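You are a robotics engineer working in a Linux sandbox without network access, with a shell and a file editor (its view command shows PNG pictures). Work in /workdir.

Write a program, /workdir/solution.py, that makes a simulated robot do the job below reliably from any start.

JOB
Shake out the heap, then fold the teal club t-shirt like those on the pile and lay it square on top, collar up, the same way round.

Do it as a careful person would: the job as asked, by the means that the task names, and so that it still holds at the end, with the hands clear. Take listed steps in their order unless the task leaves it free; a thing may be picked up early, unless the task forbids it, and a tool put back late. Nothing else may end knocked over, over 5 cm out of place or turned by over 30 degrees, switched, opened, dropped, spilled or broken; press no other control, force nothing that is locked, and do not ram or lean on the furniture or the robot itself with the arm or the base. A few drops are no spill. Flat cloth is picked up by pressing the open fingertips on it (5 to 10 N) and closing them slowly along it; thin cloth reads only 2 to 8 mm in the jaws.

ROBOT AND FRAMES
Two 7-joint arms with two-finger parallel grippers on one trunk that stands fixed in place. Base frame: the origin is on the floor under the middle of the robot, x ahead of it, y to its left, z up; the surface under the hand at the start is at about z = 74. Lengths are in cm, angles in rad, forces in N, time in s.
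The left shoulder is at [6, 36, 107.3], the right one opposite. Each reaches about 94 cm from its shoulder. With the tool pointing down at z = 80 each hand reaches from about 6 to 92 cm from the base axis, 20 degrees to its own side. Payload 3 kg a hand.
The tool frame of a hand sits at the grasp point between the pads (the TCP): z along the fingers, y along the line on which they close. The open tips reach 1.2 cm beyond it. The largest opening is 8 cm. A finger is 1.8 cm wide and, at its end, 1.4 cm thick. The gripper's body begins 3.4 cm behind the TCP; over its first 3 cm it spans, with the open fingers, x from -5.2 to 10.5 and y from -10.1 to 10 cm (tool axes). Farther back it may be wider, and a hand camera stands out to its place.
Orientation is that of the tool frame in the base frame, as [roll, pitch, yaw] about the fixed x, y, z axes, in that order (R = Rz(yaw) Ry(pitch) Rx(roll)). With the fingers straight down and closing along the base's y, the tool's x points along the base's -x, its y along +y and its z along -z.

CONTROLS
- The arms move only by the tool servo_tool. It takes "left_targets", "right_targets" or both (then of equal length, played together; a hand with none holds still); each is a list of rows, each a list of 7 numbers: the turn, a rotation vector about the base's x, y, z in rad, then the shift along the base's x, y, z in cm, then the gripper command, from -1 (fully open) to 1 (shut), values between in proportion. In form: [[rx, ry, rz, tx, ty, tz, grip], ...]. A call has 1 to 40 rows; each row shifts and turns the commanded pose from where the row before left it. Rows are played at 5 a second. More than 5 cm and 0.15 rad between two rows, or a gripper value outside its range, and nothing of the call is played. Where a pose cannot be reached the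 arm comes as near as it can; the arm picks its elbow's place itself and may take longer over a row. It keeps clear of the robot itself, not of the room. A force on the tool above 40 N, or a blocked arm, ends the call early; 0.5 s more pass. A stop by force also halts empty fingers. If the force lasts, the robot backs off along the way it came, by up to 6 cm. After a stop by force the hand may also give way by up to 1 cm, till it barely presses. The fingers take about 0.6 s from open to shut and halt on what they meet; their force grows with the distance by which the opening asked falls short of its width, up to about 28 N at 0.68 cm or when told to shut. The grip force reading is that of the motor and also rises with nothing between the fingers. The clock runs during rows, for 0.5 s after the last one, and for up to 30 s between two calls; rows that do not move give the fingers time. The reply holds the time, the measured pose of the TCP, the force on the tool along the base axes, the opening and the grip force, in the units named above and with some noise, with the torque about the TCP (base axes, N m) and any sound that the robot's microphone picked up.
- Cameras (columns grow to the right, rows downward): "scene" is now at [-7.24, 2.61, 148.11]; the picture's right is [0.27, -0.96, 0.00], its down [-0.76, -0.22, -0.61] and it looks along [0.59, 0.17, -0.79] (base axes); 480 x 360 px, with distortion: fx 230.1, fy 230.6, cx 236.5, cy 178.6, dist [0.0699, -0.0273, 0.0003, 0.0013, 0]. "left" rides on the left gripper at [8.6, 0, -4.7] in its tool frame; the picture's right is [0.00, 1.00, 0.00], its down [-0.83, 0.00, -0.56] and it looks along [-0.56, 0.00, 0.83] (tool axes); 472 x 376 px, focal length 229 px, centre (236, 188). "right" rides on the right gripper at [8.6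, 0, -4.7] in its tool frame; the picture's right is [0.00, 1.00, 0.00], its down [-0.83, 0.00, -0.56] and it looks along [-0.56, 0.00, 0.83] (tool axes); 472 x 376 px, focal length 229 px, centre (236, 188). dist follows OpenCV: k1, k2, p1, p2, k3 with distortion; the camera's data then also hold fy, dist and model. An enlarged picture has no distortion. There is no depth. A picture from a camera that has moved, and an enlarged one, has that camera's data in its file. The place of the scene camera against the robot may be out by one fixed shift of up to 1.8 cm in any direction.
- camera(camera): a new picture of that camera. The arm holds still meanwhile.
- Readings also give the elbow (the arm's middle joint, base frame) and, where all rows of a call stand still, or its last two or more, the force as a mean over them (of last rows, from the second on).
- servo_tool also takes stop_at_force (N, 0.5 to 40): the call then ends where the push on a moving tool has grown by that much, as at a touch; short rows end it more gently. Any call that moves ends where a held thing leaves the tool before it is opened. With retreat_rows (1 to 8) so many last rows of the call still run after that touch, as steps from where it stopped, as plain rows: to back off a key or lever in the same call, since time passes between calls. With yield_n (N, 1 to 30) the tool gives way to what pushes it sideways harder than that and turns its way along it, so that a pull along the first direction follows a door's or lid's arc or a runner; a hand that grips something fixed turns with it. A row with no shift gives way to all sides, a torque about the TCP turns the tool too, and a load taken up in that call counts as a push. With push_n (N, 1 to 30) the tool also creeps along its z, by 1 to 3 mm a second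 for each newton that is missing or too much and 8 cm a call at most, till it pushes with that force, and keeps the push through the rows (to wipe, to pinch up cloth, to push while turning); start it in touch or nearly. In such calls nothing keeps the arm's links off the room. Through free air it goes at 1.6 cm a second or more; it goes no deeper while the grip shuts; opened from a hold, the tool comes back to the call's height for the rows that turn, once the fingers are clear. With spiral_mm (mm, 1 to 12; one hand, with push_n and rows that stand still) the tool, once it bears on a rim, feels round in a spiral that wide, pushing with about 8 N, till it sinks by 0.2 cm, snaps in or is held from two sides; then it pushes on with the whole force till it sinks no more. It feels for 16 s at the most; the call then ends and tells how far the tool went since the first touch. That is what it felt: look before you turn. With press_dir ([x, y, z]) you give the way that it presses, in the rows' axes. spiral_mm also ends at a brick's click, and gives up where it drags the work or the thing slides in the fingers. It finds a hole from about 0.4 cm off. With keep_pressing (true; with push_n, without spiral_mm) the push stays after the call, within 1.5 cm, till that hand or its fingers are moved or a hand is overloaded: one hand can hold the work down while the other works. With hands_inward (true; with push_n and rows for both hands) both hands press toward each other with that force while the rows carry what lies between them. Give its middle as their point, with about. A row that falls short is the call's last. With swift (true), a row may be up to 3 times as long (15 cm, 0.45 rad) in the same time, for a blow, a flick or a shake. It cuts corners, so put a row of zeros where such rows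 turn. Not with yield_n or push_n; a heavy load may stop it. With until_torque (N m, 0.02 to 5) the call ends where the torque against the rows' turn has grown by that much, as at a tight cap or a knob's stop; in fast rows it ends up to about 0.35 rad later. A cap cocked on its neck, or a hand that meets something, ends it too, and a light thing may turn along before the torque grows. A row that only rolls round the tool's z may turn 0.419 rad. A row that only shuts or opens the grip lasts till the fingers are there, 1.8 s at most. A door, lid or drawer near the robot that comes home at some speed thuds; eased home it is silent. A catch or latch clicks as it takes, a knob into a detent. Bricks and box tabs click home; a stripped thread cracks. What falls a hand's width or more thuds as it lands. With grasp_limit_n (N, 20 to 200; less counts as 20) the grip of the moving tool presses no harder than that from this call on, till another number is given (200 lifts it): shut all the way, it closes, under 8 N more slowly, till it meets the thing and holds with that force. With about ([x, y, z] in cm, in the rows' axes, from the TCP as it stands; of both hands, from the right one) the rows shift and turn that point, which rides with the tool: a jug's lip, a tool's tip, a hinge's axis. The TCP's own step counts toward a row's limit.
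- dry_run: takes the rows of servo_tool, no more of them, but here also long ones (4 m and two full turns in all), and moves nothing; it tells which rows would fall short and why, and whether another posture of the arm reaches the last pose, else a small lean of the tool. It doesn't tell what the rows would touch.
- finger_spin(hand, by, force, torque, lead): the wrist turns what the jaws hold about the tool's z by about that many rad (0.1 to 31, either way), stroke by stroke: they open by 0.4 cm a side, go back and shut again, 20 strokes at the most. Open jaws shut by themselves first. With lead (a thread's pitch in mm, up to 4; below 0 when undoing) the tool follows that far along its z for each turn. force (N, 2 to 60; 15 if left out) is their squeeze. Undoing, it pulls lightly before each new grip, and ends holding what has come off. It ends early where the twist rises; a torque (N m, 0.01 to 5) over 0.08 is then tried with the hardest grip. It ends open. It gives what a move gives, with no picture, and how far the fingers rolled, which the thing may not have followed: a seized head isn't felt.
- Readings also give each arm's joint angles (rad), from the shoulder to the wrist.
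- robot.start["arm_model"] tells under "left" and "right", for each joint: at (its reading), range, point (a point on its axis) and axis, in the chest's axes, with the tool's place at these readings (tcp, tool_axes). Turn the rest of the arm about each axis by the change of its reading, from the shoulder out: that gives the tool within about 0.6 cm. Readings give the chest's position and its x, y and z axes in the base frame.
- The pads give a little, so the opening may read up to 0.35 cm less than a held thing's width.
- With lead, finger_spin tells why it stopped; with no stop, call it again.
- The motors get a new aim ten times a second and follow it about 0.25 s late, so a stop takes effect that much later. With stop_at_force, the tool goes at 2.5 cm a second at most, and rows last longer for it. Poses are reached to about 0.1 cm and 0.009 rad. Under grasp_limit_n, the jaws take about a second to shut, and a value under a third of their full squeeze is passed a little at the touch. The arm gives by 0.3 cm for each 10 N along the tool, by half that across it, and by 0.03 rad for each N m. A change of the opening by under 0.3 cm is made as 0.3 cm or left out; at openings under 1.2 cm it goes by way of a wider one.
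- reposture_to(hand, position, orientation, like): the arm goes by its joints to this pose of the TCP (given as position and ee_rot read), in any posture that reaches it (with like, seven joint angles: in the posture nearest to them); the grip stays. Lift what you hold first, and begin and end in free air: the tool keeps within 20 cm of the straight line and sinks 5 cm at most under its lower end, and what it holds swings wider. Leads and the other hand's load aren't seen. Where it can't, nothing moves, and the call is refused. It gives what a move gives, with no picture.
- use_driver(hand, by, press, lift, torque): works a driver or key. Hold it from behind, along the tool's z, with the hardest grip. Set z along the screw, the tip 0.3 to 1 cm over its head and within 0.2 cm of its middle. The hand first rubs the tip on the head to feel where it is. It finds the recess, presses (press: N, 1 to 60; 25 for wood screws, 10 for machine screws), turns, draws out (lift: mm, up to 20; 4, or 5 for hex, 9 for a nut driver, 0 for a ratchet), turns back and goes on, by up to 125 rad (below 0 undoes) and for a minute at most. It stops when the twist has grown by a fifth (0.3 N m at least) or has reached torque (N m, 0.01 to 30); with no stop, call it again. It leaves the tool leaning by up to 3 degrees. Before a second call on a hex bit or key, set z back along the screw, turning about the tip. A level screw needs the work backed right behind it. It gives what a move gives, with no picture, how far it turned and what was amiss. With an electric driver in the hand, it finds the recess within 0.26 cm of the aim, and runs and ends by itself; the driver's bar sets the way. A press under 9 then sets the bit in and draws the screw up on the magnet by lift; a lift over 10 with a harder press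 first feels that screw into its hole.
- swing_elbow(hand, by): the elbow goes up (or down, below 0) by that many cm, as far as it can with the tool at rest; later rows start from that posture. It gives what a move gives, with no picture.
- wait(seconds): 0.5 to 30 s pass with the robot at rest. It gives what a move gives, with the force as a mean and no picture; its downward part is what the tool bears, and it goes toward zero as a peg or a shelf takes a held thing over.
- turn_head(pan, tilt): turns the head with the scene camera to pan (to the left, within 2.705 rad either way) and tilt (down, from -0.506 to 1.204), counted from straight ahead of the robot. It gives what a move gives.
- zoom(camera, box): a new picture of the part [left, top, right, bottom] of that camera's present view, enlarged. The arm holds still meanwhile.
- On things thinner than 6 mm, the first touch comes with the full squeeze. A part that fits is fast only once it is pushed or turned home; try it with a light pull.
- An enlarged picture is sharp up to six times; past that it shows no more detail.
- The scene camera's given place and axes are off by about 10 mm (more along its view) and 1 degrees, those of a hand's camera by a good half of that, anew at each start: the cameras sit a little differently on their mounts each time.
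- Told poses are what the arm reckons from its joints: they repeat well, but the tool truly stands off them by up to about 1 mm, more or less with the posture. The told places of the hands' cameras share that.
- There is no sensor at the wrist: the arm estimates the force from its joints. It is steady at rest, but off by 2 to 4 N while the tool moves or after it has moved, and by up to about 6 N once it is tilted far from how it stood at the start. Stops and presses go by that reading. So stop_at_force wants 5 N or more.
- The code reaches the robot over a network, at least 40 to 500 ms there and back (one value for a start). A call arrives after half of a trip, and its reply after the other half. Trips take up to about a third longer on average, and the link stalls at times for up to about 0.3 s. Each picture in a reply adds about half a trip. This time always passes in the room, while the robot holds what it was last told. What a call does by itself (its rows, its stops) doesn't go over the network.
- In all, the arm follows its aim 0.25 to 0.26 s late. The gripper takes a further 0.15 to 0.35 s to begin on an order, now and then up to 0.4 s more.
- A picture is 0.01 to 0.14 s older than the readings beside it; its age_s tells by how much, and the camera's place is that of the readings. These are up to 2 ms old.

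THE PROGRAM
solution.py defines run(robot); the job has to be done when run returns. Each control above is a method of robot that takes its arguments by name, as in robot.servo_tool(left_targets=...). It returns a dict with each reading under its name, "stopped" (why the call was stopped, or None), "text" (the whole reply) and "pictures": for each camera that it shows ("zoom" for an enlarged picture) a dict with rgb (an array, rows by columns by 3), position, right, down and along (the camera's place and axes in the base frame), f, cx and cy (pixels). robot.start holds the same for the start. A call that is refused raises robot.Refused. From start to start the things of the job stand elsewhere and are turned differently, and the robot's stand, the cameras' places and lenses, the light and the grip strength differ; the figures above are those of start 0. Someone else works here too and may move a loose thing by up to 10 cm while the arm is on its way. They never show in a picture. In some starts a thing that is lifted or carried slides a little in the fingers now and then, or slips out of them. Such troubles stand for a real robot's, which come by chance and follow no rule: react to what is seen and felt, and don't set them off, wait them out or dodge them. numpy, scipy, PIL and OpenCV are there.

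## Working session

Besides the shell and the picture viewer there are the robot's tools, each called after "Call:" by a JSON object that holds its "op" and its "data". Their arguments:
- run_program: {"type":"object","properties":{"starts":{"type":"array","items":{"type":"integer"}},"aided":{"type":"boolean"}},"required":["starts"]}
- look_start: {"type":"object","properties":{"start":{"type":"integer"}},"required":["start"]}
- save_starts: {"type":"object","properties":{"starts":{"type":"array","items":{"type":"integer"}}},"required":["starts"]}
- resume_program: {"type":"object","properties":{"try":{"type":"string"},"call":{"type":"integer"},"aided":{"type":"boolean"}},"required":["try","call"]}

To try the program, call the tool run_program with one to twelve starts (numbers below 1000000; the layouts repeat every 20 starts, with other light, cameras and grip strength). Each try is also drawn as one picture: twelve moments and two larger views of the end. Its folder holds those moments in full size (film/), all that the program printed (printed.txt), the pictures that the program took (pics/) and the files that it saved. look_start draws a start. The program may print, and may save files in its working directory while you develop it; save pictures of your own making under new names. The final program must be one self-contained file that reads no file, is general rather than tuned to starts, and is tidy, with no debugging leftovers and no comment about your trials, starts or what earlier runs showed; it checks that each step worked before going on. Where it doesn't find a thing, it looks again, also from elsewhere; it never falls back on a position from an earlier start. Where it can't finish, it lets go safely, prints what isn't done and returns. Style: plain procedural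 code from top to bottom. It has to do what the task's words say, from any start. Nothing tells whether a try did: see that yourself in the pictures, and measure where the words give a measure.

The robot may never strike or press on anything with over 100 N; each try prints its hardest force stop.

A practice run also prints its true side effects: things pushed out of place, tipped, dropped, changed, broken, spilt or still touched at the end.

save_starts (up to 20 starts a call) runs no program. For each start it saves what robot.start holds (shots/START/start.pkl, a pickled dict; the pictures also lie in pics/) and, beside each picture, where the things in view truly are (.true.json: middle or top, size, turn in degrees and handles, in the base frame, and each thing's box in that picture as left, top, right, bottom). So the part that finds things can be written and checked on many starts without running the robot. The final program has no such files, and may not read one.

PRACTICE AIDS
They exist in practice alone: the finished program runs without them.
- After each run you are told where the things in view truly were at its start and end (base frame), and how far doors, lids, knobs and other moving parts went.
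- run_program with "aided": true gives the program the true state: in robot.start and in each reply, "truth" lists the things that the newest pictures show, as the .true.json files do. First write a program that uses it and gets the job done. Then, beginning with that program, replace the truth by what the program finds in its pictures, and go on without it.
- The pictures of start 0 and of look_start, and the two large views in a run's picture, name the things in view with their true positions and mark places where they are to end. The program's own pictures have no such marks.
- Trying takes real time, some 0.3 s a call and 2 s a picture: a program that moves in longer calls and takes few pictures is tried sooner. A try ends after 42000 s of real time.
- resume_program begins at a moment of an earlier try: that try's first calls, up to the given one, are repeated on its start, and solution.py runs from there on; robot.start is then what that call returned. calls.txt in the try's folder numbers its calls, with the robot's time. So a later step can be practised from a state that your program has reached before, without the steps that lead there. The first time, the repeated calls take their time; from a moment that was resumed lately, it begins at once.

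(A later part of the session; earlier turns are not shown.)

```bash
cd /workdir; sed -n 1,450p dev/sol.py
```

```text
"""Shake out a heaped t-shirt, fold it like those on the pile and lay it on top.

The shirt is hung from its lowest points till the hands hold one side of it, and laid flat with
its print up. Both side folds are made in one to and fro movement. Then it is lifted by its half
line, which folds it in two, and laid on the pile.

Lengths are in cm and angles in degrees. A hand's way point is
(x, y, z, yaw, lean toward +x, lean toward +y) in the base frame.
"""
import cv2
import numpy as np
from scipy.ndimage import map_coordinates
from scipy.optimize import minimize
from scipy.spatial.transform import Rotation

TABLE_Z = 74.0
HANDS = ("left", "right")
OTHER = {"left": "right", "right": "left"}
SIDE = {"left": 1, "right": -1}
INWARD = {"left": -90, "right": 90}     # yaw at which a hand's camera looks at the other hand
OPEN, HALF_OPEN, AJAR, SHUT = -1.0, 0.0, 0.35, 1.0
LOOKOUT = {"left": (50, 18, 120, 0, -25, 0, OPEN), "right": (48, -30, 118, 0, -20, 0, OPEN)}
POSTURE = {"left": [0.15, 0, 0.18, 1.69, 0.14, 1.86, 0.34],         # joint angles at the lookouts
           "right": [0.15, -0.2, 0, 1.97, 0.04, 1.72, 0.13]}
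STANDBY = {"left": (55, 36, 108, -90, 0, 0), "right": (55, -28, 108, 90, 0, 0)}
SHOULDER_Z = 107.3
REACH = (22.5, 70.5)                    # least and most from shoulder to wrist
NEAREST_X = 28.0                        # nearer than this the arms are too folded to work
GRIPPER = np.array([(x, y, z) for x in (-5.2, 10.5) for y in (-10, 10) for z in (-3.4, -7)])

# One side of the flat shirt's outline: (across from its middle, down from the top of the collar).
OUTLINE = np.array([(-7.5, 0), (0, 2.2), (7.5, 0), (20.4, 7), (36, 18.4), (28, 30.5), (23, 28),
                    (22.8, 44), (22.5, 69.5), (4, 69.5)])
UPPER, LOWER = OUTLINE[:8], OUTLINE[7:]
HEM_CORNER = OUTLINE[8]
LENGTH = HEM_CORNER[1]
SHOULDER_HOLD = np.array([19.5, 8.6])
STRIP_ROWS = (8, 17, 26, 35, 44, 53, 62)

SCALE = 4                               # pixels per cm in a plan view
PLAN = np.stack(np.meshgrid(110 - (np.arange(100 * SCALE) + 0.5) / SCALE,
                            70 - (np.arange(140 * SCALE) + 0.5) / SCALE, indexing="ij"), -1)

now = {}        # the latest readings
jaws = {}       # the latest grip command of each hand
table = {}      # its outline, the wall at its left, and the corner, yaw and axes of the work place
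pile = {}       # centre, yaw, axes, size, height and print of the top shirt of the pile


class Lost(Exception):
    """A step did not work: the shirt has to be looked at anew."""


# ---------------------------------------------------------------- geometry

def heading(degrees):
    return np.array([np.cos(np.radians(degrees)), np.sin(np.radians(degrees))])


def bearing(vector):
    return np.degrees(np.arctan2(vector[1], vector[0]))


def unit(vector):
    return vector / np.linalg.norm(vector)


def on_table(ahead, left):
    """Base x, y of a place given from the near left corner of the work place."""
    return table["corner"] + ahead * table["ahead"] + left * table["left"]


def table_coordinates(points):
    return (points - table["corner"]) @ np.array([table["ahead"], table["left"]]).T


def on_shirt(pose, points):
    """Base x, y of points of a flat shirt. At a pose of yaw 0 its collar is to the left."""
    return pose[:2] + np.asarray(points) @ np.array([heading(pose[2]), heading(pose[2] - 90)])


def pile_corners(margin):
    along, across = pile["length"] / 2 + margin, pile["width"] / 2 + margin
    return np.array([pile["centre"] + i * along * pile["ahead"] + j * across * pile["left"]
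                     for i, j in ((1, 1), (1, -1), (-1, -1), (-1, 1))])


def free_width():
    """The width of the table between the wall at its left edge and the pile."""
    return -table_coordinates(pile_corners(0))[:, 1].max()


# ---------------------------------------------------------------- moving

def act(control, **arguments):
    reply = control(**arguments)
    now.update(reply)
    if (now.get('t') or 0) > T_LIMIT: raise RuntimeError('time limit')  #D
    return reply


def position(hand):
    return np.array(now[hand + "_position"], float)


def holds(hand):
    return jaws[hand] == SHUT and now[hand + "_width"] > 0.06


def check_hold(hands):
    if not all(map(holds, hands)):
        raise Lost("the shirt slipped from a hand")


def orientation(yaw, lean_x, lean_y):
    lean = Rotation.from_rotvec([lean_y, -lean_x, 0], degrees=True)
    return lean * Rotation.from_euler("xyz", [180, 0, 180 + yaw], degrees=True)


def whereabouts(hand):
    """The way point at which the hand stands, with a yaw in the range that its wrist has."""
    turn = Rotation.from_euler("xyz", now[hand + "_ee_rot"])
    tool = turn.apply([0, 0, 1])
    lean = np.degrees(np.arccos(np.clip(-tool[2], -1, 1))) * heading(bearing(tool))
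    upright = Rotation.from_rotvec([-lean[1], lean[0], 0], degrees=True) * turn
    lowest = -180 - 45 * SIDE[hand]
    yaw = (bearing(upright.apply([-1, 0, 0])) - lowest) % 360 + lowest
    return np.array([*position(hand), yaw, *lean])


def raised(hand, by):
    return whereabouts(hand) + [0, 0, by, 0, 0, 0]


def outward(hand, point):
    """The level vector from the arm's shoulder to a point."""
    return np.array(point[:2]) - [6, 36 * SIDE[hand]]


def arm_length(hand, point):
    """How far from the shoulder the wrist is at a way point."""
    tool = orientation(*point[3:6]).apply([0, 0, 1])
    offset = np.array([*outward(hand, point), point[2] - SHOULDER_Z]) - 20.7 * tool
    return np.hypot(offset @ tool, np.linalg.norm(np.cross(offset, tool)) - 8.8)


def allowed(hand, point):
    """A way point brought within the arm's reach, and clear of the wall and the table."""
    point = np.array(point[:6], float)
    while arm_length(hand, point) > REACH[1]:
        point[:2] -= 0.3 * unit(outward(hand, point))
    while arm_length(hand, point) < REACH[0]:
        point[0] += 0.3
    corners = point[:3] + orientation(*point[3:]).apply(GRIPPER)
    point[2] += max(TABLE_Z + 0.5 - corners[:, 2].min(), 0)
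    if table:
        normal, distance = table["wall"]
        point[:2] -= max((corners[:, :2] @ normal).max() + 1 - distance, 0) * normal
    return point


def carrying(hand, x, y, z):
    """A way point with the tool leaning outward as far as height and reach call for."""
    out = outward(hand, (x, y))
    lean = np.clip((z - 110) * 1.2, 0, 70) + np.clip((np.linalg.norm(out) - 65) * 1.2, 0, 25)
    return (x, y, z, INWARD[hand], *(lean * unit(out)))


def play(robot, rows, **options):
    """Play the rows of one or both hands, up to where something stops them."""
    for first in range(0, len(next(iter(rows.values()))), 40):
        targets = {hand + "_targets": part[first:first + 40] for hand, part in rows.items()}
        if act(robot.servo_tool, **targets, **options)["stopped"]:
            return


def move(robot, paths, step=9.0, **options):
    """Lead the hands together through their way points, at most `step` cm a row, and tell
    whether they arrived.

    A seventh number in a way point is a new grip command. A way point that is given
    twice makes a row at rest.
    """
    swift = step > 5
    last = {hand: whereabouts(hand) for hand in paths}
    rows = {hand: [] for hand in paths}
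    for index in range(max(map(len, paths.values()))):
        points = {hand: path[min(index, len(path) - 1)] for hand, path in paths.items()}
        goals = {hand: allowed(hand, point) for hand, point in points.items()}
        changes = np.array([goals[hand] - last[hand] for hand in paths])
        shift = np.linalg.norm(changes[:, :3], axis=1).max()
        turn = (abs(changes[:, 3]) + np.linalg.norm(changes[:, 4:], axis=1)).max()
        count = int(np.ceil(max(1, shift / step, turn / (18 if swift else 8))))
        for hand, point in points.items():
            if len(point) > 6:
                jaws[hand] = point[6]
            track = np.linspace(last[hand], goals[hand], count + 1)
            for start, end in zip(track, track[1:]):
                turn = (orientation(*end[3:]) * orientation(*start[3:]).inv()).as_rotvec()
                rows[hand].append([*turn.tolist(), *(end - start)[:3].tolist(), float(jaws[hand])])
        last = goals
    play(robot, rows, **options, **({"swift": True} if swift else {}))
    if not options and any(np.linalg.norm(position(h) - last[h][:3]) > 1.5 for h in paths): note('SHORT', {h[0]: (position(h).round().tolist(), last[h][:3].round().tolist()) for h in paths}, now['stopped'] or now['text'][:160], [f.name for f in traceback.extract_stack()[-3:-1]])  #D
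    return all(np.linalg.norm(position(hand) - last[hand][:3]) < 1.5 for hand in paths)


def shake(robot, hands):
    strokes = [-10, 0, 10, 0] * 2
    play(robot, {hand: [[0, 0, 0, 0, 0, z, jaws[hand]] for z in strokes] for hand in hands},
         swift=True)
    check_hold(hands)


def let_go(robot, hands, grip=OPEN):
    jaws.update({hand: grip for hand in hands})
    play(robot, {hand: [[0, 0, 0, 0, 0, 0, grip]] for hand in hands})


def reposture(robot, hand):
    """Go to the lookout by the joints. This brings back an elbow that has drifted, which on the
    left would meet the wall."""
    place, turn = LOOKOUT[hand][:3], orientation(*LOOKOUT[hand][3:6])
    try:
        act(robot.reposture_to, hand=hand, position=list(place),
            orientation=turn.as_euler("xyz").tolist(), like=POSTURE[hand])
    except robot.Refused as why:  #D
        note('refused', why)  #D
        move(robot, {hand: [LOOKOUT[hand]]})  #D
    except robot.Refused:
        move(robot, {hand: [LOOKOUT[hand]]})


def withdraw(robot, hands, grip=OPEN):
    """Let go, and take the hands up to where they can look at the table."""
    let_go(robot, hands, grip)
    paths = {}
    for hand in hands:
        x, y, z, yaw = whereabouts(hand)[:4]
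        clear = (max(x, 45), np.clip(y, -45, 35), max(z + 8, 102), yaw, 0, 0)
        paths[hand] = [raised(hand, 3), raised(hand, 8), clear, LOOKOUT[hand]]
    move(robot, paths)
    for hand in hands:
        if abs(now[hand + "_joint angles"][0] - POSTURE[hand][0]) > 0.3:
            reposture(robot, hand)


def pinch(robot, places, grip=HALF_OPEN):
    """Press the open fingertips on the cloth at (x, y, yaw, lean x, lean y) and close them."""
    paths = {}
    for hand, (x, y, *angles) in places.items():
        back = orientation(*angles).apply([0, 0, -1])
        paths[hand] = [(*([x, y, TABLE_Z] + above * back), *angles, grip) for above in (11, 11, 5, 2.5)]
        if np.linalg.norm(allowed(hand, paths[hand][-1])[:2] - paths[hand][-1][:2]) > 2.5:
            note('pinch out of reach', hand, np.round(places[hand], 1))  #D
            return False
    if not move(robot, paths):
        return False
    closing = [grip] * 3 + np.linspace(grip, SHUT, 6)[1:].tolist()
    jaws.update({hand: SHUT for hand in places})
    play(robot, {hand: [[0, 0, 0, 0, 0, 0, g] for g in closing] for hand in places}, push_n=7)
    note('pinch', traceback.extract_stack()[-2].name, {h[0]: (position(h).round(1).tolist(), now[h + '_width']) for h in places})  #D
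    return all(map(holds, places))


def line(gap, span):
    """How the hands hold a line of the shirt that runs from the wall toward the pile:
    for each its place to the left, its yaw and its lean to the left."""
    left = (90, 0) if whereabouts("left")[3] > 0 else (-90, 25)
    return {"left": (-gap, table["yaw"] + left[0], left[1]),
            "right": (-gap - span, table["yaw"] + 90, -10)}


def station(hold, hand, ahead, height, lean):
    left, yaw, lean_left = hold[hand]
    return (*on_table(ahead, left), TABLE_Z + height, yaw, lean, lean_left)


def carry(robot, hold, stations, step=8):
    """Carry the held line through stations of (ahead, height, lean), or pairs of such."""
    pairs = [np.broadcast_to(both, (2, 3)) for both in stations]
    paths = {hand: [station(hold, hand, *pair[index]) for pair in pairs]
             for index, hand in enumerate(HANDS)}
    arrived = move(robot, paths, step)
    check_hold(HANDS)
    if not arrived:
        raise Lost("the arms were held up")


# ---------------------------------------------------------------- seeing

def photo(robot, camera):
    return act(robot.camera, camera=camera)["pictures"][camera]


def sample(picture, points):
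    """The picture's colours at an array of 3-D points, and which of them are in view."""
    rays = points - np.asarray(picture["position"])
    depth = np.maximum(rays @ np.asarray(picture["along"]), 1e-3)
    u, v = rays @ np.asarray(picture["right"]) / depth, rays @ np.asarray(picture["down"]) / depth
    if picture.get("dist") is not None:
        square = np.minimum(u * u + v * v, 2.5)
        stretch = 1 + picture["dist"][0] * square + picture["dist"][1] * square ** 2
        u, v = u * stretch, v * stretch
    u = (picture["f"] * u + picture["cx"]).astype(np.float32)
    v = (picture.get("fy", picture["f"]) * v + picture["cy"]).astype(np.float32)
    rgb = np.asarray(picture["rgb"], np.float32)
    seen = (u > 0) & (u < rgb.shape[1] - 1) & (v > 0) & (v < rgb.shape[0] - 1)
    return cv2.remap(rgb, u, v, cv2.INTER_LINEAR), seen


def at_height(points, z):
    return np.concatenate([points, np.full_like(points[..., :1], z)], -1)


def plan_view(picture, z):
    """The picture redrawn as seen from straight above, true to scale at height z."""
    return sample(picture, at_height(PLAN, z))[0]


def to_pixels(points):
    return ((np.array([110, 70]) - points) * SCALE - 0.5)[..., ::-1]


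def polygon_mask(points):
    corners = np.round(to_pixels(np.asarray(points)) * 8).astype(np.int32)
    return cv2.fillPoly(np.zeros(PLAN.shape[:2], np.uint8), [corners], 1, shift=3)


def morph(mask, operation, size):
    pixels = int(size * SCALE) | 1
    disc = cv2.getStructuringElement(cv2.MORPH_ELLIPSE, (pixels, pixels))
    return cv2.morphologyEx(mask.astype(np.uint8), operation, disc)


def teal(rgb):
    red, green, blue = cv2.GaussianBlur(rgb, (0, 0), 0.8).transpose(2, 0, 1)
    return ((green - red) / (green + red + 10) > 0.07) & ((blue - green) / (green + blue + 10) < 0.08)


def blobs(mask):
    """The separate pieces of a mask with their holes filled, the largest first."""
    outlines = cv2.findContours(mask.astype(np.uint8), cv2.RETR_EXTERNAL, cv2.CHAIN_APPROX_NONE)[0]
    outlines = sorted(outlines, key=cv2.contourArea, reverse=True)
    return [cv2.drawContours(np.zeros(mask.shape, np.uint8), [outline], 0, 1, -1)
            for outline in outlines if cv2.contourArea(outline) > 20 * SCALE ** 2]


def area(mask):
    return np.count_nonzero(mask) / SCALE ** 2


def printed(rgb, mask):
    """The light print inside the outline of a shirt."""
    inside = morph(mask, cv2.MORPH_ERODE, 2) > 0
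    return inside & ~teal(rgb) & (rgb[..., 0] > np.median(rgb[..., 0][mask > 0]) + 25)


def rectangle(mask):
    """The smallest rectangle round a mask: centre, two axes and its size along them."""
    centre, size, angle = cv2.minAreaRect(PLAN[mask > 0].astype(np.float32))
    return np.array(centre), np.array([heading(angle), heading(angle + 90)]), np.array(size)


def find_table(pictures):
    """Find the near and the left edge of the table top, which is warmer in colour than the room,
    and lay out the work place as near to the robot as the table and the arms allow."""
    ahead, left = np.arange(5, 95, 0.5), np.arange(-50, 80, 0.5)
    yaws, nears, sides = np.arange(-15, 15.1, 1.0), [], []
    for yaw in yaws:
        points = ahead[:, None, None] * heading(yaw) + left[None, :, None] * heading(yaw + 90)
        near = side = 0
        for picture in pictures:
            rgb, seen = sample(picture, at_height(points, TABLE_Z))
            warm = (rgb[..., 0] - rgb[..., 2]) / (rgb[..., 0] + rgb[..., 2] + 30)
            warm[~seen | teal(rgb)] = np.nan
            near = near + np.nansum(np.clip(warm[3:] - warm[:-3], -0.1, 0.15)[:70], 1)
            side = side + np.nansum(np.clip(warm[:, :-3] - warm[:, 3:], -0.05, 0.1), 0)
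        nears.append(np.convolve(near, [1, 2, 1], "same"))
        sides.append(np.convolve(side * (left[:-3] > 30), [1, 2, 1], "same"))
    best = np.argmax(np.max(nears, 1) + 3 * np.max(sides, 1))
    forward, normal = heading(yaws[best]), heading(yaws[best] + 90)
    near, side = ahead[nears[best].argmax()] + 0.75, left[sides[best].argmax()] + 0.75
    outline = [(near + a) * forward + (side + b) * normal
               for a, b in ((0, 1), (78, 1), (78, -118), (0, -118))]
    ends = [np.maximum((near + 3) * forward + (side - b) * normal, [NEAREST_X, -np.inf])
            for b in (0, 72)]
    yaw = bearing(ends[0] - ends[1]) - 90
    to_wall = side - (ends[0] + 18 * heading(yaw)) @ normal
    table.update(mask=polygon_mask(outline), wall=(normal, side), yaw=yaw, ahead=heading(yaw),
                 left=heading(yaw + 90), corner=ends[0] + to_wall * heading(yaw + 90))
    if 'QUIET' not in globals(): note('table', yaws[best], outline[0].round(1), 'work', round(yaw, 1), table['corner'].round(1))  #D


def find_pile(picture, z):
    """Find the top shirt of the pile: a teal rectangle with the print toward its folded end."""
    rgb = plan_view(picture, z)
    solid = sum(blobs(teal(rgb)), np.zeros(PLAN.shape[:2], np.uint8))
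    for core in blobs(morph(solid, cv2.MORPH_OPEN, 12)):
        mask = morph(solid & morph(core, cv2.MORPH_DILATE, 6), cv2.MORPH_OPEN, 1)
        centre, axes, size = rectangle(mask)
        motif = printed(rgb, mask)
        if area(mask) > max(500, 0.85 * size.prod()) and area(motif) > 30:
            ahead = axes[size.argmax()]
            ahead = ahead * np.sign((centre - PLAN[motif].mean(0)) @ ahead)
            yaw = bearing(ahead)
            pile.update(centre=centre, yaw=yaw, ahead=ahead, left=heading(yaw + 90), z=z,
                        length=size.max(), width=size.min(), motif=PLAN[motif].mean(0))
            return True
    return False


def pile_height(first, second):
    """The height at which two pictures of the pile from different places agree."""
    points = PLAN[polygon_mask(pile_corners(-2)) > 0][None, ::3]
    heights = np.arange(TABLE_Z, TABLE_Z + 16, 0.2)
    agreement = [np.corrcoef([sample(picture, at_height(points, z))[0][0, :, 0]
                              for picture in (first, second)])[0, 1] for z in heights]
    return heights[np.argmax(agreement)]


def find_shirt(picture, z=TABLE_Z + 0.5):
    """The plan view and the outline of the shirt where it lies on the table beside the pile."""
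    rgb, eye, corners = plan_view(picture, z), np.asarray(picture["position"]), pile_corners(1.5)
    shadow = [eye[:2] + (corners - eye[:2]) * (eye[2] - z) / (eye[2] - level)
              for level in (TABLE_Z, pile["z"])]
    hidden = polygon_mask(cv2.convexHull(np.vstack(shadow).astype(np.float32))[:, 0])
    mask = morph(teal(rgb) & (table["mask"] > 0) & (hidden == 0), cv2.MORPH_OPEN, 0.7)
    pieces = blobs(morph(mask, cv2.MORPH_CLOSE, 1))
    if not pieces:
        raise Lost("the shirt is not in sight")
    return rgb, pieces[0]


def hanging_length(picture, top):
    """How far the shirt hangs down from this place."""
    drop, across = np.arange(0, top[2] - TABLE_Z, 1 / SCALE), np.arange(18, -18, -1 / SCALE)
    points = top - drop[:, None, None] * [0, 0, 1] + across[None, :, None] * [0, 1, 0]
    show('hang', sample(picture, points)[0])  #D
    pieces = blobs(morph(teal(sample(picture, points)[0]), cv2.MORPH_CLOSE, 1.5))
    if not pieces:
        raise Lost("nothing hangs from the hand")
    rows = min((np.nonzero(piece)[0] for piece in pieces[:2]), key=np.mean)
    return np.clip(rows.max() / SCALE, 38, 76)


def depth_map(mask):
    """For each pixel, how far inside the outline it lies; below 0 outside."""
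    inside, outside = (cv2.distanceTransform(part, cv2.DIST_L2, 5) for part in (mask, 1 - mask))
    return (inside - outside + 0.5 - mask) / SCALE
```

```bash
cd /workdir; sed -n 450,900p dev/sol.py
```

```text
def probes(corners):
    """Points on and just inside a part of the shirt's outline, and how far inside they are."""
    points, depths = [], []
    for start, end in zip(corners, corners[1:]):
        along = unit(end - start)
        for distance in np.arange(1.5, np.linalg.norm(end - start) - 1, 2):
            for depth in (0, 1.2):
                points.append(start + distance * along + depth * np.array([-along[1], along[0]]))
                depths.append(depth)
    return np.array(points), np.array(depths)


def mismatch(depth, places, wanted):
    columns, rows = np.moveaxis(to_pixels(places), -1, 0)
    found = map_coordinates(depth, [rows, columns], order=1, mode="nearest")
    return np.minimum(abs(found - wanted), 3).mean(-1)


def refine(depth, corners, pose):
    """The pose near this one that best fits a part of the outline, and its mean error."""
    points, wanted = probes(corners)
    fit = minimize(lambda trial: mismatch(depth, on_shirt(trial, points), wanted), pose,
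                   method="Nelder-Mead", options={"initial_simplex": pose + 2 * np.eye(4, 3),
                                                  "xatol": 0.05, "fatol": 0.005})
    return fit.x, fit.fun


def match(depth, corners, yaws):
    """Search the table for a part of the shirt's outline."""
    points, wanted = probes(corners)
    origins = np.array([on_table(a, b) for a in range(0, 46, 2) for b in range(-36, 6, 2)])
    fits = []
    for yaw in yaws:
        errors = mismatch(depth, origins[:, None] + on_shirt(np.array([0, 0, yaw]), points), wanted)
        fits.append((errors.min(), *origins[errors.argmin()], yaw))
    return refine(depth, corners, np.array(min(fits)[1:]))


def corner_of(mask, direction):
    """The point of an outline that is farthest in a direction, and the way inward from it."""
    points = PLAN[mask > 0]
    reach = points @ direction
    tip = points[reach > reach.max() - 0.5].mean(0)
    return tip, unit(points[np.linalg.norm(points - tip, axis=1) < 6].mean(0) - tip)


def find_strip(picture):
    """Measure the shirt with its sides folded in: its pose, its length, its near and far edge
    at STRIP_ROWS, and how far its print is off the middle."""
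    rgb, mask = find_shirt(picture, TABLE_Z + 1.2)
    centre, axes, size = rectangle(mask)
    up = axes[size.argmax()] * np.sign(axes[size.argmax()][1])
    pose = np.array([*(centre + up * size.max() / 2), bearing(up) - 90])
    across, down = np.moveaxis((PLAN - pose[:2]) @ np.array([heading(pose[2]), -up]).T, -1, 0)
    cuts = [across[(mask > 0) & (abs(down - row) < 2)] for row in STRIP_ROWS]
    motif = printed(rgb, mask)
    show('strip', rgb)  #D
    if min(map(len, cuts)) == 0 or area(motif) < 30:
        raise Lost("the sides did not fold")
    edges = np.array([(cut.min(), cut.max()) for cut in cuts])
    return pose, size.max(), edges, across[motif].mean() - edges[1:4].mean()


# ---------------------------------------------------------------- shaking out

def survey(robot):
    """Measure the table and the pile with the hand cameras."""
    move(robot, {hand: [LOOKOUT[hand]] for hand in HANDS})
    find_table([photo(robot, hand) for hand in HANDS])
    for x, y in ((48, -30), (55, -45), (55, -15), (68, -30)):
        move(robot, {"right": [(x, y, *LOOKOUT["right"][2:])]})
        if find_pile(photo(robot, "right"), TABLE_Z + 4):
            break
    else:
        raise Lost("the pile was not found")
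    views = []
    for offset in (-10, 10):
        move(robot, {"right": [(*(pile["centre"] + [2, offset]), 114, 0, -20, 0)]})
        views.append(photo(robot, "right"))
    find_pile(views[1], pile_height(*views))
    note('pile', {k: np.round(v, 1).tolist() for k, v in pile.items() if k not in ('ahead', 'left')}, 'free', round(free_width(), 1))  #D
    act(robot.turn_head, pan=0.1, tilt=0.5)


def overview(robot):
    if np.linalg.norm(position("left") - LOOKOUT["left"][:3]) > 1:
        move(robot, {"left": [LOOKOUT["left"]]})
    return photo(robot, "left")


def grab_heap(robot):
    """Take the top of the heap, or the middle of a shirt that lies low; tell with which hand."""
    for height in (7, 6, 4, 0, 0):
        rgb, mask = find_shirt(overview(robot), TABLE_Z + 0.8 * height)
        x, y = PLAN.reshape(-1, 2)[depth_map(mask).argmax()]
        show('heap', rgb, (x, y))  #D
        hand = "right" if np.linalg.norm(outward("right", (x, y))) < 72 else "left"
        yaw = -60 * SIDE[hand]
        move(robot, {OTHER[hand]: [STANDBY[OTHER[hand]]],
                     hand: [(x, y - 15 * (hand == "right"), 105, yaw, 0, 0, OPEN)]})
        if height:
            down = (x, y, TABLE_Z + height, yaw, 0, 0)
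            move(robot, {hand: [(x, y, 96, yaw, 0, 0), down, down] + [(*down, SHUT)] * 5})
        else:
            pinch(robot, {hand: (x, y, yaw, 0, 0)})
        if holds(hand):
            return hand
        withdraw(robot, [hand])
    raise Lost("the heap could not be gripped")


def hang(robot, hand):
    """Let the shirt hang from this hand alone, shake it, and tell how long it hangs."""
    other = OTHER[hand]
    top = carrying(hand, *((55, 3) if hand == "left" else (47, 15)), 161)
    halfway = carrying(hand, 55, 10 * SIDE[hand], 112)
    if jaws[other] == SHUT:
        beside = carrying(other, 55, 20 * SIDE[other], 114)
        move(robot, {hand: [halfway], other: [beside] + [(*beside, OPEN)] * 3}, step=8)
        move(robot, {hand: [top], other: [STANDBY[other]]}, step=8)
    else:
        move(robot, {hand: [halfway, top], other: [STANDBY[other]]}, step=8)
    shake(robot, [hand])
    return hanging_length(photo(robot, "scene"), position(hand))


def trail(robot, hand, length):
    """Draw the hanging shirt's lowest part over the table, so that its tip lies straight."""
    z, other = TABLE_Z + length, OTHER[hand]
    start, end = ((52, -10), (56, 33)) if hand == "left" else ((47, 18), (49, -26))
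    closer = (52, 19 * SIDE[other] + 4, 106, INWARD[other], 0, 0, OPEN)
    move(robot, {hand: [carrying(hand, *start, z + 7), carrying(hand, *end, z - 22)],
                 other: [STANDBY[other], closer]}, step=7)
    check_hold([hand])


def take_tip(robot, hand):
    """Pinch the end of the shirt that points to this hand's side."""
    for inset in (2.0, 3.5):
        rgb, mask = find_shirt(photo(robot, hand))
        tip, inward = corner_of(mask, np.array([0, SIDE[hand]]))
        yaw = INWARD[hand] + np.clip(bearing(inward) - INWARD[hand], -40, 40)
        x, y = tip + inset * inward
        show('tip', rgb, tip, (x, y))  #D
        if pinch(robot, {hand: (x, y, yaw, 0, 0)}, grip=-0.5):
            return
        move(robot, {hand: [(*raised(hand, 8), OPEN),
                            (x, y + 15 * SIDE[hand], 106, INWARD[hand], 0, 0)]})
    raise Lost("the tip of the shirt could not be pinched")


def take_lowest(robot, hand):
    """Hang the shirt from one hand and take its lowest point with the other; tell how far apart
    the two holds are."""
    length = hang(robot, hand)
    note('hang', hand, length, 'true', truly(hand))  #D
    trail(robot, hand, length)
    take_tip(robot, OTHER[hand])
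    return length


def stretch(robot, gap, guess):
    """Lift the shirt between both hands, draw it taut and shake it; tell how it is held."""
    hold = line(gap, guess - 6)
    between = {hand: (58, 8 + 0.3 * guess * SIDE[hand], 112, hold[hand][1], 0, 0) for hand in HANDS}
    move(robot, {hand: [between[hand], station(hold, hand, 36, 64, 35)] for hand in HANDS}, step=8)
    for _ in range(2):
        check_hold(HANDS)
        slack = np.array(now["left_ft_force"])
        move(robot, {"right": [station(line(gap, guess + 12), "right", 36, 64, 35)]},
             step=1, stop_at_force=5)
        note('stretch', round(guess, 1), '->', np.linalg.norm(position("left") - position("right")).round(1), (now['left_ft_force'] - slack).round(1), now['right_ft_force'])  #D
        if (slack - now["left_ft_force"])[1] > 1.2:
            break
    hold = line(gap, np.linalg.norm(position("left") - position("right")) - 2.5)
    carry(robot, hold, [(36, 64, 35)])
    shake(robot, HANDS)
    note('   holds', truly('left'), truly('right'))  #D
    return hold


def take_corner(robot, mask):
    """Let go of the shirt and pinch its farthest corner; tell with which hand."""
    tip, inward = corner_of(mask, table["ahead"])
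    place = tip + 2.5 * inward
    hand = "left" if place[1] > 5 else "right"
    if holds("right"):
        move(robot, {"right": [(*on_table(5, 12 - free_width()), 82, 90, -20, 0)]})
    withdraw(robot, ["right"])
    out = unit(outward(hand, place))
    move(robot, {"left": [STANDBY["left"]]})
    if not pinch(robot, {hand: (*place, bearing(out), *(12 * out))}):
        raise Lost("the corner could not be pinched")
    return hand


def take_side(robot, hand):
    """Bring the hands to a shoulder and the hem corner below it, from a hold anywhere.

    The points that hang lowest from each other are a hem corner and the opposite sleeve. Laid
    down by these, the shirt shows its other sleeve and shoulder spread out.
    """
    for _ in range(6):
        hold = stretch(robot, 10, take_lowest(robot, hand))
        carry(robot, hold, [(51, 53, 40), (4, 11, -22)], step=7)
        withdraw(robot, ["left"])
        rgb, mask = find_shirt(overview(robot))
        pose, error = match(depth_map(mask), UPPER, range(-70, -9, 5))
        hem = np.linalg.norm(on_shirt(pose, HEM_CORNER) - position("right")[:2])
        show('diagonal', rgb, on_shirt(pose, probes(UPPER)[0]), position('right')[:2])  #D
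        note('diagonal', round(error, 2), round(hem, 1), pose.round())  #D
        if error < 0.6 and hem < 13 and holds("right"):
            if not pinch(robot, {"left": (*on_shirt(pose, SHOULDER_HOLD), pose[2] + 90, 0, 0)}):
                raise Lost("the shoulder could not be pinched")
            return stretch(robot, collar_gap() + SHOULDER_HOLD[1], 62)
        hand = take_corner(robot, mask)
    raise Lost("the shirt did not hang out")


def collar_gap():
    """How far from the wall the collar of the laid out shirt is to be."""
    room = free_width() - LENGTH
    return max(room / 2, room - 3)


def lay_flat(robot, hold):
    """Swing the hanging shirt out and draw it over the table toward the robot."""
    carry(robot, hold, [(62, 62, 55), (30, 31, 10), (0.5, 4.5, -22)])
    withdraw(robot, HANDS)


def take_line(robot, upper, lower, ends):
    """Pinch the flat shirt at two points of its far side and lift it; tell how it is held."""
    left, right = on_shirt(upper, ends[0]), on_shirt(lower, ends[1])
    if not pinch(robot, {"left": (*left, upper[2] + 90, 0, 0),
                         "right": (*right, lower[2] + 90, 0, -10)}):
        raise Lost("the side could not be pinched")
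    hold = line(collar_gap() + ends[0][1], np.linalg.norm(left - right) + 0.5)
    move(robot, {hand: [raised(hand, 6), station(hold, hand, 30, 30, 0),
                        station(hold, hand, 30, 60, 20)] for hand in HANDS}, step=7)
    check_hold(HANDS)
    return hold


def turn_print_up(robot):
    """Turn the laid out shirt over till it lies flat with its print up; tell the poses of its
    upper and its lower part."""
    for _ in range(4):
        rgb, mask = find_shirt(overview(robot))
        depth = depth_map(mask)
        pose = match(depth, OUTLINE, range(-28, 29, 4))[0]
        (upper, upper_error), (lower, lower_error) = (refine(depth, part, pose) for part in (UPPER, LOWER))
        twist = abs(upper[2] - lower[2])
        show('flat', rgb, on_shirt(upper, probes(UPPER)[0]), on_shirt(lower, probes(LOWER)[0]))  #D
        note('flat', round(upper_error, 2), round(lower_error, 2), upper.round(1), lower.round(1), 'print', area(printed(rgb, mask)))  #D
        if upper_error > 1.1 or lower_error > 0.9 or twist > 25:
            break
        if area(printed(rgb, mask)) > 25 and upper_error < 0.65 and lower_error < 0.6:
            return upper, lower
        hold = take_line(robot, upper, lower, (SHOULDER_HOLD, HEM_CORNER - 2))
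        shake(robot, HANDS)
        lay_flat(robot, hold)
    raise Lost("the shirt does not lie flat")


# ---------------------------------------------------------------- folding

def lay_folded(robot, hold, widths):
    """Lay down a shirt that hangs from its far fold line: first its lower flap toward the robot,
    then the body back over it. The upper flap goes under the body by itself."""
    def both(ahead, height, lean, laid=0.0):
        return [(ahead + laid * width, height + (1 - laid) * width, lean) for width in widths]

    carry(robot, hold, [both(29, 24, 10)] * 4 + [both(-1, -1, -25)], step=3.5)
    photo(robot, 'right')  #D
    carry(robot, hold, [both(3, -1, -20, 0.1), both(2, -1, -15, 0.7)], step=3.5)
    photo(robot, 'right')  #D
    carry(robot, hold, [both(2, 3, -15, 1)], step=2.5)
    photo(robot, 'right')  #D
    withdraw(robot, HANDS, AJAR)


def fold_sides(robot, upper, lower):
    """Fold both sides under, to the width of the pile; tell how the strip lies."""
    half = pile["width"] / 2
    ends = (half, 5.6), (half, LENGTH - 1.8)
    widths = np.full(2, pile["width"])
    for _ in range(3):
        lay_folded(robot, take_line(robot, upper, lower, ends), widths)
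        pose, length, edges, off_middle = find_strip(overview(robot))
        excess = edges[:, 1] - edges[:, 0] - pile["width"]
        note('strip', widths.round(1), 'len', round(length, 1), 'near', table_coordinates(on_shirt(pose, np.c_[edges[:, 0], STRIP_ROWS]))[:, 0].round(1), 'excess', excess.round(1), 'off', round(off_middle, 1))  #D
        if abs(excess).max() < 1.6 and abs(off_middle) < 2:
            return pose, length, edges
        widths -= np.clip([excess[:2].mean(), excess[-2:].mean()], -5, 5)
        upper = lower = pose
        ends = (edges[0, 1] - 1, 5.6), (edges[-1, 1] - 1, length - 1.8)
    return pose, length, edges  #D
    raise Lost("the sides did not fold evenly")


def look_at_pile(robot, z):
    """The plan view of the pile, its outline and the middle of the print on top."""
    move(robot, {"right": [(*(pile["centre"] + [2, 0]), 114, 0, -20, 0, OPEN)]})
    rgb = plan_view(photo(robot, "right"), z)
    pieces = blobs(teal(rgb) & (polygon_mask(pile_corners(12)) > 0))
    motif = printed(rgb, pieces[0]) if pieces else np.zeros(1)
    show('pile', rgb, pile_corners(0), pile['motif'])  #D
    if area(motif) < 30:
        raise Lost("no print shows on the pile")
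    return pieces[0], PLAN[motif].mean(0)


def abreast(centre, z, yaw, span, lean_x, lean_y):
    """Way points for two hands side by side that face along a yaw."""
    return {hand: (*(centre + SIDE[hand] * span / 2 * heading(yaw + 90)), z,
                   yaw + INWARD[hand], lean_x, lean_y) for hand in HANDS}


def move_abreast(robot, stations, step):
    points = [abreast(*entry) for entry in stations]
    arrived = move(robot, {hand: [point[hand] for point in points] for hand in HANDS}, step)
    check_hold(HANDS)
    if not arrived:
        raise Lost("the arms were held up")


def fold_onto_pile(robot, pose, length, edges):
    """Lift the strip by its half line, turn its upper half away from the robot, and lay it on
    the pile from the collar to the fold."""
    near, far = edges[len(edges) // 2] + [2, -2]
    left, right = on_shirt(pose, [(near, length / 2 + 0.5), (far, length / 2 + 0.5)])
    yaw = pose[2]
    cramped = np.clip((32 - np.linalg.norm(outward("left", left))) * 3, 0, 10)
    stretched = np.clip((np.linalg.norm(outward("right", right)) - 77.5) * 5, 0, 15)
    if not pinch(robot, {"left": (*left, yaw, *(-cramped * heading(yaw))),
                         "right": (*right, yaw + 180, *(stretched * heading(yaw)))}):
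        raise Lost("the half line could not be pinched")
    middle, span = (left + right) / 2, far - near + 0.3

    def over_pile(back, height, *leans):
        centre = pile["centre"] + (pile["length"] / 2 - back) * pile["ahead"]
        return (centre, pile["z"] + height, pile["yaw"], span, *leans)

    move_abreast(robot, [(middle + [1, -3], TABLE_Z + 20, yaw + 88, span, 0, 20),
                         (middle + [6, -12], TABLE_Z + 41, yaw + 75, span, 0, 20)], step=4)
    photo(robot, 'scene')  #D
    move_abreast(robot, [((58, -10), pile["z"] + 41, 40, span, 20, 5),
                         over_pile(8, 41, 40, -10), over_pile(-4, 40, 48, -15)], step=4)
    photo(robot, 'scene')  #D
    move_abreast(robot, [over_pile(-4, 36, 48, -15), over_pile(4, 31, 40, -10),
                         over_pile(21, 13, 5, 0), over_pile(pile["length"] - 2.5, 4, -20, 0)], step=3)
    photo(robot, 'scene'), photo(robot, 'right')  #D
    let_go(robot, HANDS, AJAR)
    move(robot, {hand: [raised(hand, 10)] for hand in HANDS}, step=4)
    move(robot, {"left": [(42, -15, 106, -70, 0, 0, OPEN)], "right": [(45, -50, 108, 45, 0, 0, OPEN)]})
    reposture(robot, "left")


def set_down(robot):
    """After a mishap, put down what is held in the middle of the work place and clear the hands."""
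    keeper = next((hand for hand in reversed(HANDS) if holds(hand)), None)
    for hand in HANDS:
        if hand != keeper:
            let_go(robot, [hand])
            x, y, z, yaw = whereabouts(hand)[:4]
            move(robot, {hand: [raised(hand, 8 * (z < 100)), (max(x, 45), min(y, 35), max(z, 105), yaw, 0, 0)]})
            if hand == "left":
                reposture(robot, hand)
            move(robot, {hand: [STANDBY[hand]]})
    if keeper:
        x, y = on_table(22, -free_width() / 2)
        z = max(position(keeper)[2], 112)
        move(robot, {keeper: [raised(keeper, 5), carrying(keeper, x, y, z)]}, step=7)
        move(robot, {keeper: [carrying(keeper, x, y, TABLE_Z + 12)]}, step=7)
        withdraw(robot, [keeper])


def run(robot):
    now.update(robot.start)
    jaws.update(left=OPEN, right=OPEN)
    survey(robot)
    for attempt in range(6):
        try:
            hand = grab_heap(robot)
            take_lowest(robot, hand)
            lay_flat(robot, take_side(robot, OTHER[hand]))
            strip = fold_sides(robot, *turn_print_up(robot))
            moved = look_at_pile(robot, pile["z"])[1] - pile["motif"]
            note('pile moved', moved.round(1))  #D
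            fold_onto_pile(robot, *strip)
            outline, motif = look_at_pile(robot, pile["z"] + 2)
            note('placed', (motif - pile['motif']).round(1), [np.round(v, 1).tolist() for v in rectangle(outline)[::2]])  #D
            return
        except Lost as trouble:
            note('LOST', trouble, 't', now['t'])  #D
            print("Starting over:", trouble)
            set_down(robot)
```

```bash
cd /workdir; cat dev/x_arm.py; grep -n -i -B4 -A4 'force\|stopp' runs/011_start0/log.txt | cut -c1-220 | head -60; echo ------; grep -n -B8 -A3 SHORT runs/011_start3/log.txt | cut -c1-400; ls runs/011_start0 runs/008_start0 shots | head -80
```

```text
def job(robot):
    global holds, pinch, TABLE_Z, photo
    now.update(robot.start)
    jaws.update(left=OPEN, right=OPEN)
    survey(robot)
    holds = lambda hand: True
    photo = lambda *a: None
    up = [0]

    def pinch(robot, places, grip=0):
        return move(robot, {h: [(*([p[0], p[1], TABLE_Z + up[0]] + a * orientation(*p[2:]).apply([0, 0, -1])), *p[2:]) for a in (11, 11, 5, 3.5)] for h, p in places.items()})
    pose = np.array([*on_table(22, -collar_gap()), table["yaw"]])
    for step in (1, 2):
        try:
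            if step == 0:
                lay_flat(robot, take_line(robot, pose, pose, (SHOULDER_HOLD, HEM_CORNER - 2)))
            if step == 1:
                lay_folded(robot, take_line(robot, pose, pose, ((14, 5.6), (14, 67.7))), np.full(2, 27.6))
            if step == 2:
                up[0] = 0; pinch = lambda robot, places: move(robot, {h: [(*([p[0], p[1], TABLE_Z] + a * orientation(*p[2:]).apply([0, 0, -1])), *p[2:]) for a in (19, 17)] for h, p in places.items()})
                fold_onto_pile(robot, np.array([*on_table(17, -collar_gap()), table["yaw"]]), 69.5, np.tile([-14., 14], (7, 1)))
        except Lost as e:
            note('LOST', step, e)

    for hand in HANDS:
        length = 76
        jaws.update(left=OPEN, right=OPEN)
        globals()['hanging_length'] = lambda *a: 76
        hang(robot, hand)
        trail(robot, hand, 76 if hand == "left" else 40)
47-     r [ 64.5   4.1 115. ] w 8.01 F [-0.4, -0.3, -3.2] elb [ 26. -31. 133.] q [-0.    0.45  0.68  1.43  0.01  1.15 -2.33]
48-[20] servo_tool fold_onto_pile/move_abreast rows 20 real 6 t 39.5 
49-     l [ 71.4 -18.9 116.5] w 8.01 F [-0.3, -1.6, -2.3] elb [ 28.  22. 127.] q [ 0.47  0.68  0.39  1.18 -0.96  0.65 -0.18]
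50-     r [ 74.3 -43.  116.6] w 8.01 F [-1.4, -1.0, -1.2] elb [ 17. -39. 138.] q [-0.54  0.1   0.4   2.02 -0.78  0.21 -1.14]
51:[21] servo_tool fold_onto_pile/move_abreast rows 20 real 5 t 44.4 stopped in row 20 (right hand): the force on the tool passed its limit at 40 N (the readings are from after the stop); the commanded pose is now the me
52-     l [ 35.4 -23.2  80.8] w 7.99 F [0.4, 2.8, 1.2] elb [ 30.  18. 120.] q [ 0.46  0.96  0.72  1.58 -0.35  0.98 -0.24]
53-     r [ 38.3 -47.2  80.8] w 8.01 F [-0.3, 4.7, 1.0] elb [ 18. -42. 137.] q [-0.63  0.16  0.3   2.68 -0.26  0.65 -1.79]
54-[22] servo_tool fold_onto_pile/let_go rows 1 real 4 t 47.0 
55-     l [ 35.4 -23.2  80.9] w 2.62 F [1.0, 1.7, -0.5] elb [ 30.  18. 121.] q [ 0.46  0.96  0.72  1.58 -0.35  0.98 -0.24]
------
37-     l [57.6 53.2 77. ] w 2.56 F [-0.3, -1.4, -0.5] elb [ 30.  44. 128.] q [-0.35  0.61  0.04  2.01 -0.15  0.77  1.39]
38-     r [58.3 -9.5 77. ] w 2.62 F [1.1, 1.0, 0.2] elb [ 31. -25. 125.] q [ 0.39  0.73  0.1   1.78 -0.12  0.95 -1.02]
39-[17] servo_tool lay_folded/withdraw rows 12 real 5 t 25.6 
40-     l [ 50.1  18.1 120. ] w 8.0 F [0.9, -0.4, -0.5] elb [ 14.  33. 139.] q [0.02 0.01 0.3  1.68 0.14 1.86 0.34]
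41-     r [ 48.  -29.9 118.1] w 8.0 F [-0.2, 0.0, 1.2] elb [  8. -36. 140.] q [ 0.11 -0.2   0.01  1.96  0.04  1.72  0.12]
42-[18] servo_tool fold_onto_pile/<lambda> rows 13 real 6 t 30.7 
43-     l [35.1 23.3 92.8] w 8.0 F [0.4, 0.5, 0.1] elb [ -1.  33. 139.] q [ 0.06 -0.44  0.39  2.89  0.3   0.77  0.19]
44-     r [54.8 19.3 94.8] w 8.0 F [0.9, 0.3, 0.7] elb [ 32. -23. 122.] q [ 0.23  0.95  0.96  1.34 -0.85  1.23 -1.66]
45:  # SHORT {'l': ([35.0, 23.0, 93.0], [35.0, 23.0, 91.0]), 'r': ([55.0, 19.0, 95.0], [56.0, 24.0, 91.0])} t: 30.7
46-left_position: [35.12, 23.29, 92.84]
47-left_ee_rot: [-3.138, -0.096, -3.133]
48-left_ft_force: [0.4, 0.5, 0.1]
runs/008_start0:
calls.txt
d010_heap.png
d014_hang.png
d016_tip.png
d020_tip.png
d027_hang.png
d029_tip.png
d038_hang.png
d040_tip.png
d047_hang.png
d053_shoulder.png
film.png
log.txt
printed.txt
solution.py

runs/011_start0:
calls.txt
film.png
log.txt
printed.txt
solution.py

shots:
0
1
10
11
12
13
14
15
16
17
18
19
2
3
4
5
6
7
8
9
```

```bash
cd /workdir; sed -n 1,12p runs/011_start0/log.txt | cut -c1-300; grep -n 'pile {' runs/011_start0/log.txt; sed -n 51p runs/011_start0/log.txt; cat runs/011_start0/printed.txt | tail; cat start0/pics/*.true.json 2>/dev/null | head -50; ls start0/pics shots/0 shots/0/*; cat dev/fake.py
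```

```text
[1] servo_tool survey rows 3 real 2 t 2.0 
     l [ 50.   18.  119.9] w 8.01 F [0.8, 1.6, 0.2] elb [ 14.  33. 139.] q [0.15 0.01 0.17 1.69 0.14 1.86 0.34]
     r [ 48.  -29.8 118. ] w 8.01 F [1.2, 1.0, -1.4] elb [  8. -36. 140.] q [ 0.13 -0.2  -0.01  1.97  0.04  1.72  0.12]
[2] camera survey/photo rows 0 real 1 t None 
[3] camera survey/photo rows 0 real 1 t None 
  # table 6.0 [20.4 56.7] work 2.4 [27.9 57.6]
[4] servo_tool survey rows 1 real 2 t 4.0 
     l [ 50.   18.  119.9] w 8.01 F [0.9, 1.6, 0.1] elb [ 14.  33. 139.] q [0.15 0.01 0.18 1.68 0.14 1.86 0.34]
     r [ 48.  -30.1 118. ] w 8.01 F [0.7, 2.8, -0.6] elb [  8. -36. 140.] q [ 0.13 -0.2  -0.01  1.97  0.04  1.72  0.12]
[5] camera survey/photo rows 0 real 1 t None 
[6] servo_tool survey rows 2 real 1 t 5.3 
     l [ 50.  18. 120.] w 8.01 F [1.5, -0.1, -1.1] elb [ 14.  33. 139.] q [0.15 0.01 0.18 1.68 0.14 1.86 0.34]
19:  # pile {'centre': [51.5, -33.4], 'yaw': 6.7, 'z': 76.6, 'length': 35.0, 'width': 27.8, 'motif': [44.4, -34.2]} free 76.8
[21] servo_tool fold_onto_pile/move_abreast rows 20 real 5 t 44.4 stopped in row 20 (right hand): the force on the tool passed its limit at 40 N (the readings are from after the stop); the commanded pose is now the measured one
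table 6.0 [20.4 56.7] work 2.4 [27.9 57.6]
pile {'centre': [51.5, -33.4], 'yaw': 6.7, 'z': 76.6, 'length': 35.0, 'width': 27.8, 'motif': [44.4, -34.2]} free 76.8
calls 31 sim 73.5 real 83
shots/0/start.pkl

shots/0:
pics
start.pkl

shots/0/pics:
000_left.json
000_left.png
000_left.true.json
000_right.json
000_right.png
000_right.true.json
000_scene.json
000_scene.png
000_scene.true.json

start0/pics:
000_left.json
000_left.png
000_right.json
000_right.png
000_scene.json
000_scene.png
"""offline rehearsal: kinematics only, scripted masks"""
import sys; sys.path.insert(0,'dev')
import numpy as np, cv2, traceback, kin, glob, geo
from scipy.spatial.transform import Rotation as Rot
src=open('dev/sol.py').read(); G={'traceback':traceback,'T_LIMIT':1e9,'note':lambda *a:V and print(*a),'show':lambda *a:None,'truly':lambda h:None,'QUIET':1}
exec(compile(src,'sol','exec'),G)
class Fake:
    Refused=Exception
    def __init__(s):
        s.q={h:np.array(kin.AM[h]['at']) for h in ('left','right')}; s.g={'left':-1,'right':-1}; s.t=0; s.start=s.read(); s.worst={}
    def read(s):
        r={'stopped':None,'t':round(s.t,1)}
        for h in s.q:
            x,R,P,A=kin.fk(h,s.q[h]); r[h+'_position']=x; r[h+'_ee_rot']=Rot.from_matrix(R).as_euler('xyz'); r[h+'_width']=.4 if s.g[h]==1 else 8; r[h+'_ft_force']=np.array([0,-s.t,0.])
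        return r
    def servo_tool(s,**k):
        who='/'.join(f.name for f in traceback.extract_stack()[3:-2] if f.name not in('move','play','run','carry','move_abreast'))
        tr={}
        for h in s.q:
            rows=k.get(h+'_targets')
            if not rows: continue
            if k.get('stop_at_force'): rows=rows[:9]
            x,R,_,_=kin.fk(h,s.q[h]); e=0;q4=0;wall=-99;lim=9; tr[h]=[]
            for r in rows:
                m=3 if k.get('swift') else 1
                assert np.linalg.norm(r[:3])<=.15*m and np.linalg.norm(r[3:6])<=5*m,(who,r)
                x=x+r[3:6]; R=Rot.from_rotvec(r[:3]).as_matrix()@R; s.g[h]=r[6]
                s.q[h],ep,er=kin.ik(h,x,R,s.q[h]); e=max(e,ep+30*er); q4=max(q4,s.q[h][3])
                P=kin.fk(h,s.q[h])[2]; tr[h].append(np.vstack([np.linspace(P[3],P[4],6),P[6],x]))
                if G['table']: wall=max(wall,(P[:,:2]@G['table']['wall'][0]).max()-G['table']['wall'][1])
                if h=='left':
                    w=P[4]-P[1]; D=min(np.linalg.norm(w),71.8); el=np.arctan2(w[2],np.hypot(*w[:2]))+np.arccos((32.66**2+D*D-39.27**2)/(2*32.66*D))
                    ey=36+32.66*np.cos(el)*w[1]/np.hypot(*w[:2])
                    if ey>39.5 and np.cos(el)<0: print('   ELBOW',who,round(ey,1),x.round())
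                lo,hi=np.array(kin.AM[h]['range']).T; d=np.minimum(s.q[h]-lo,hi-s.q[h]); d[3]=9
                if d.min()<lim: lim,j=d.min(),d.argmin()+1
            if e>.5 or q4>3.02 or wall>-5.5 or lim<.1: print(f'   {who} {h} err {e:.1f} q4 {q4:.2f} wall {wall:.1f} lim {lim:.2f} j{j} end',x.round())
        if len(tr)==2:
            d=min(np.linalg.norm(a[:,None]-b[None],axis=2).min() for a,b in zip(*tr.values()))
            if d<20: print(f'   {who} arms {d:.0f}')
        s.t+=len(rows or k['left_targets'])*.2+.8
        return s.read()
    def turn_head(s,**k): return s.read()
    def camera(s,camera): return {'pictures':{camera:None}}
full=np.vstack([G['OUTLINE'][1:-1],(G['OUTLINE'][2:-1]*[-1,1])[::-1]])
def paint(poly,motif=None):
    m=G['polygon_mask'](poly); rgb=np.zeros(m.shape+(3,),np.float32)+[150,120,80]; rgb[m>0]=[40,80,80]
    if motif is not None: rgb[G['polygon_mask'](motif)>0]=[200,190,160]
    return rgb.astype(np.float32),m
def script(picture,z=0):
    who=[f.name for f in traceback.extract_stack()]; ot=G['on_table']; osh=G['on_shirt']; yaw=G['table']['yaw']; n[who[-2]]=n.get(who[-2],0)+1
    box=np.array([(-5,21),(5,21),(5,32),(-5,32)])
    if 'grab_heap' in who: return paint(np.array([(36,0),(56,0),(56,20),(36,20)]))
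    if 'take_tip' in who:
        d=1 if G['jaws']['right']==1 else -1
        return paint(np.array([(52,5),(46,5-20*d),(58,5-20*d)]))
    if 'take_side' in who:
        if n['take_side']==1: return paint([ot(5,-10),ot(38,-55),ot(5,-74)])
        p=np.array([0,0,yaw-41.]); p[:2]=G['position']('right')[:2]-osh(p,G['HEM_CORNER']); return paint(osh(p,full))
    if 'turn_print_up' in who:
        p=np.array([*ot(22,-G['collar_gap']()),yaw]); return paint(osh(p,full),osh(p,box) if n['turn_print_up']>1 else None)
    p=np.array([*ot(16,-G['collar_gap']()),yaw]); w=13.5
    return paint(osh(p,[(-w,0),(w,0),(w,69.5),(-w,69.5)]),osh(p,box))
G['find_shirt']=script; G['hanging_length']=lambda *a:[40,76,76,76,76][min(n.get('take_tip',0),4)]
G['look_at_pile']=lambda *a:(G['polygon_mask'](G['pile_corners'](0)),G['pile']['motif'])
V=len(sys.argv)>2
for s in map(int,sys.argv[1].split(',')):
    d=glob.glob(f'runs/00[78]_start{s}')[0]; Ls=sorted(glob.glob(d+'/pics/*_left.png')); Rs=sorted(glob.glob(d+'/pics/*_right.png'))
    L=geo.load(Ls[1]); R=[geo.load(f) for f in Rs[1:4]]
    def survey(robot):
        G['move'](robot,{h:[G['LOOKOUT'][h]] for h in G['HANDS']}); G['find_table']([L,R[0]]); G['find_pile'](R[0],78); print('start',s,G['table']['yaw'],G['table']['corner'].round(),G['pile']['centre'].round(),round(G['free_width']()))
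    G['survey']=survey; n={}; G['table'].clear()
    f=Fake(); G['run'](f); print('   t',round(f.t))
```

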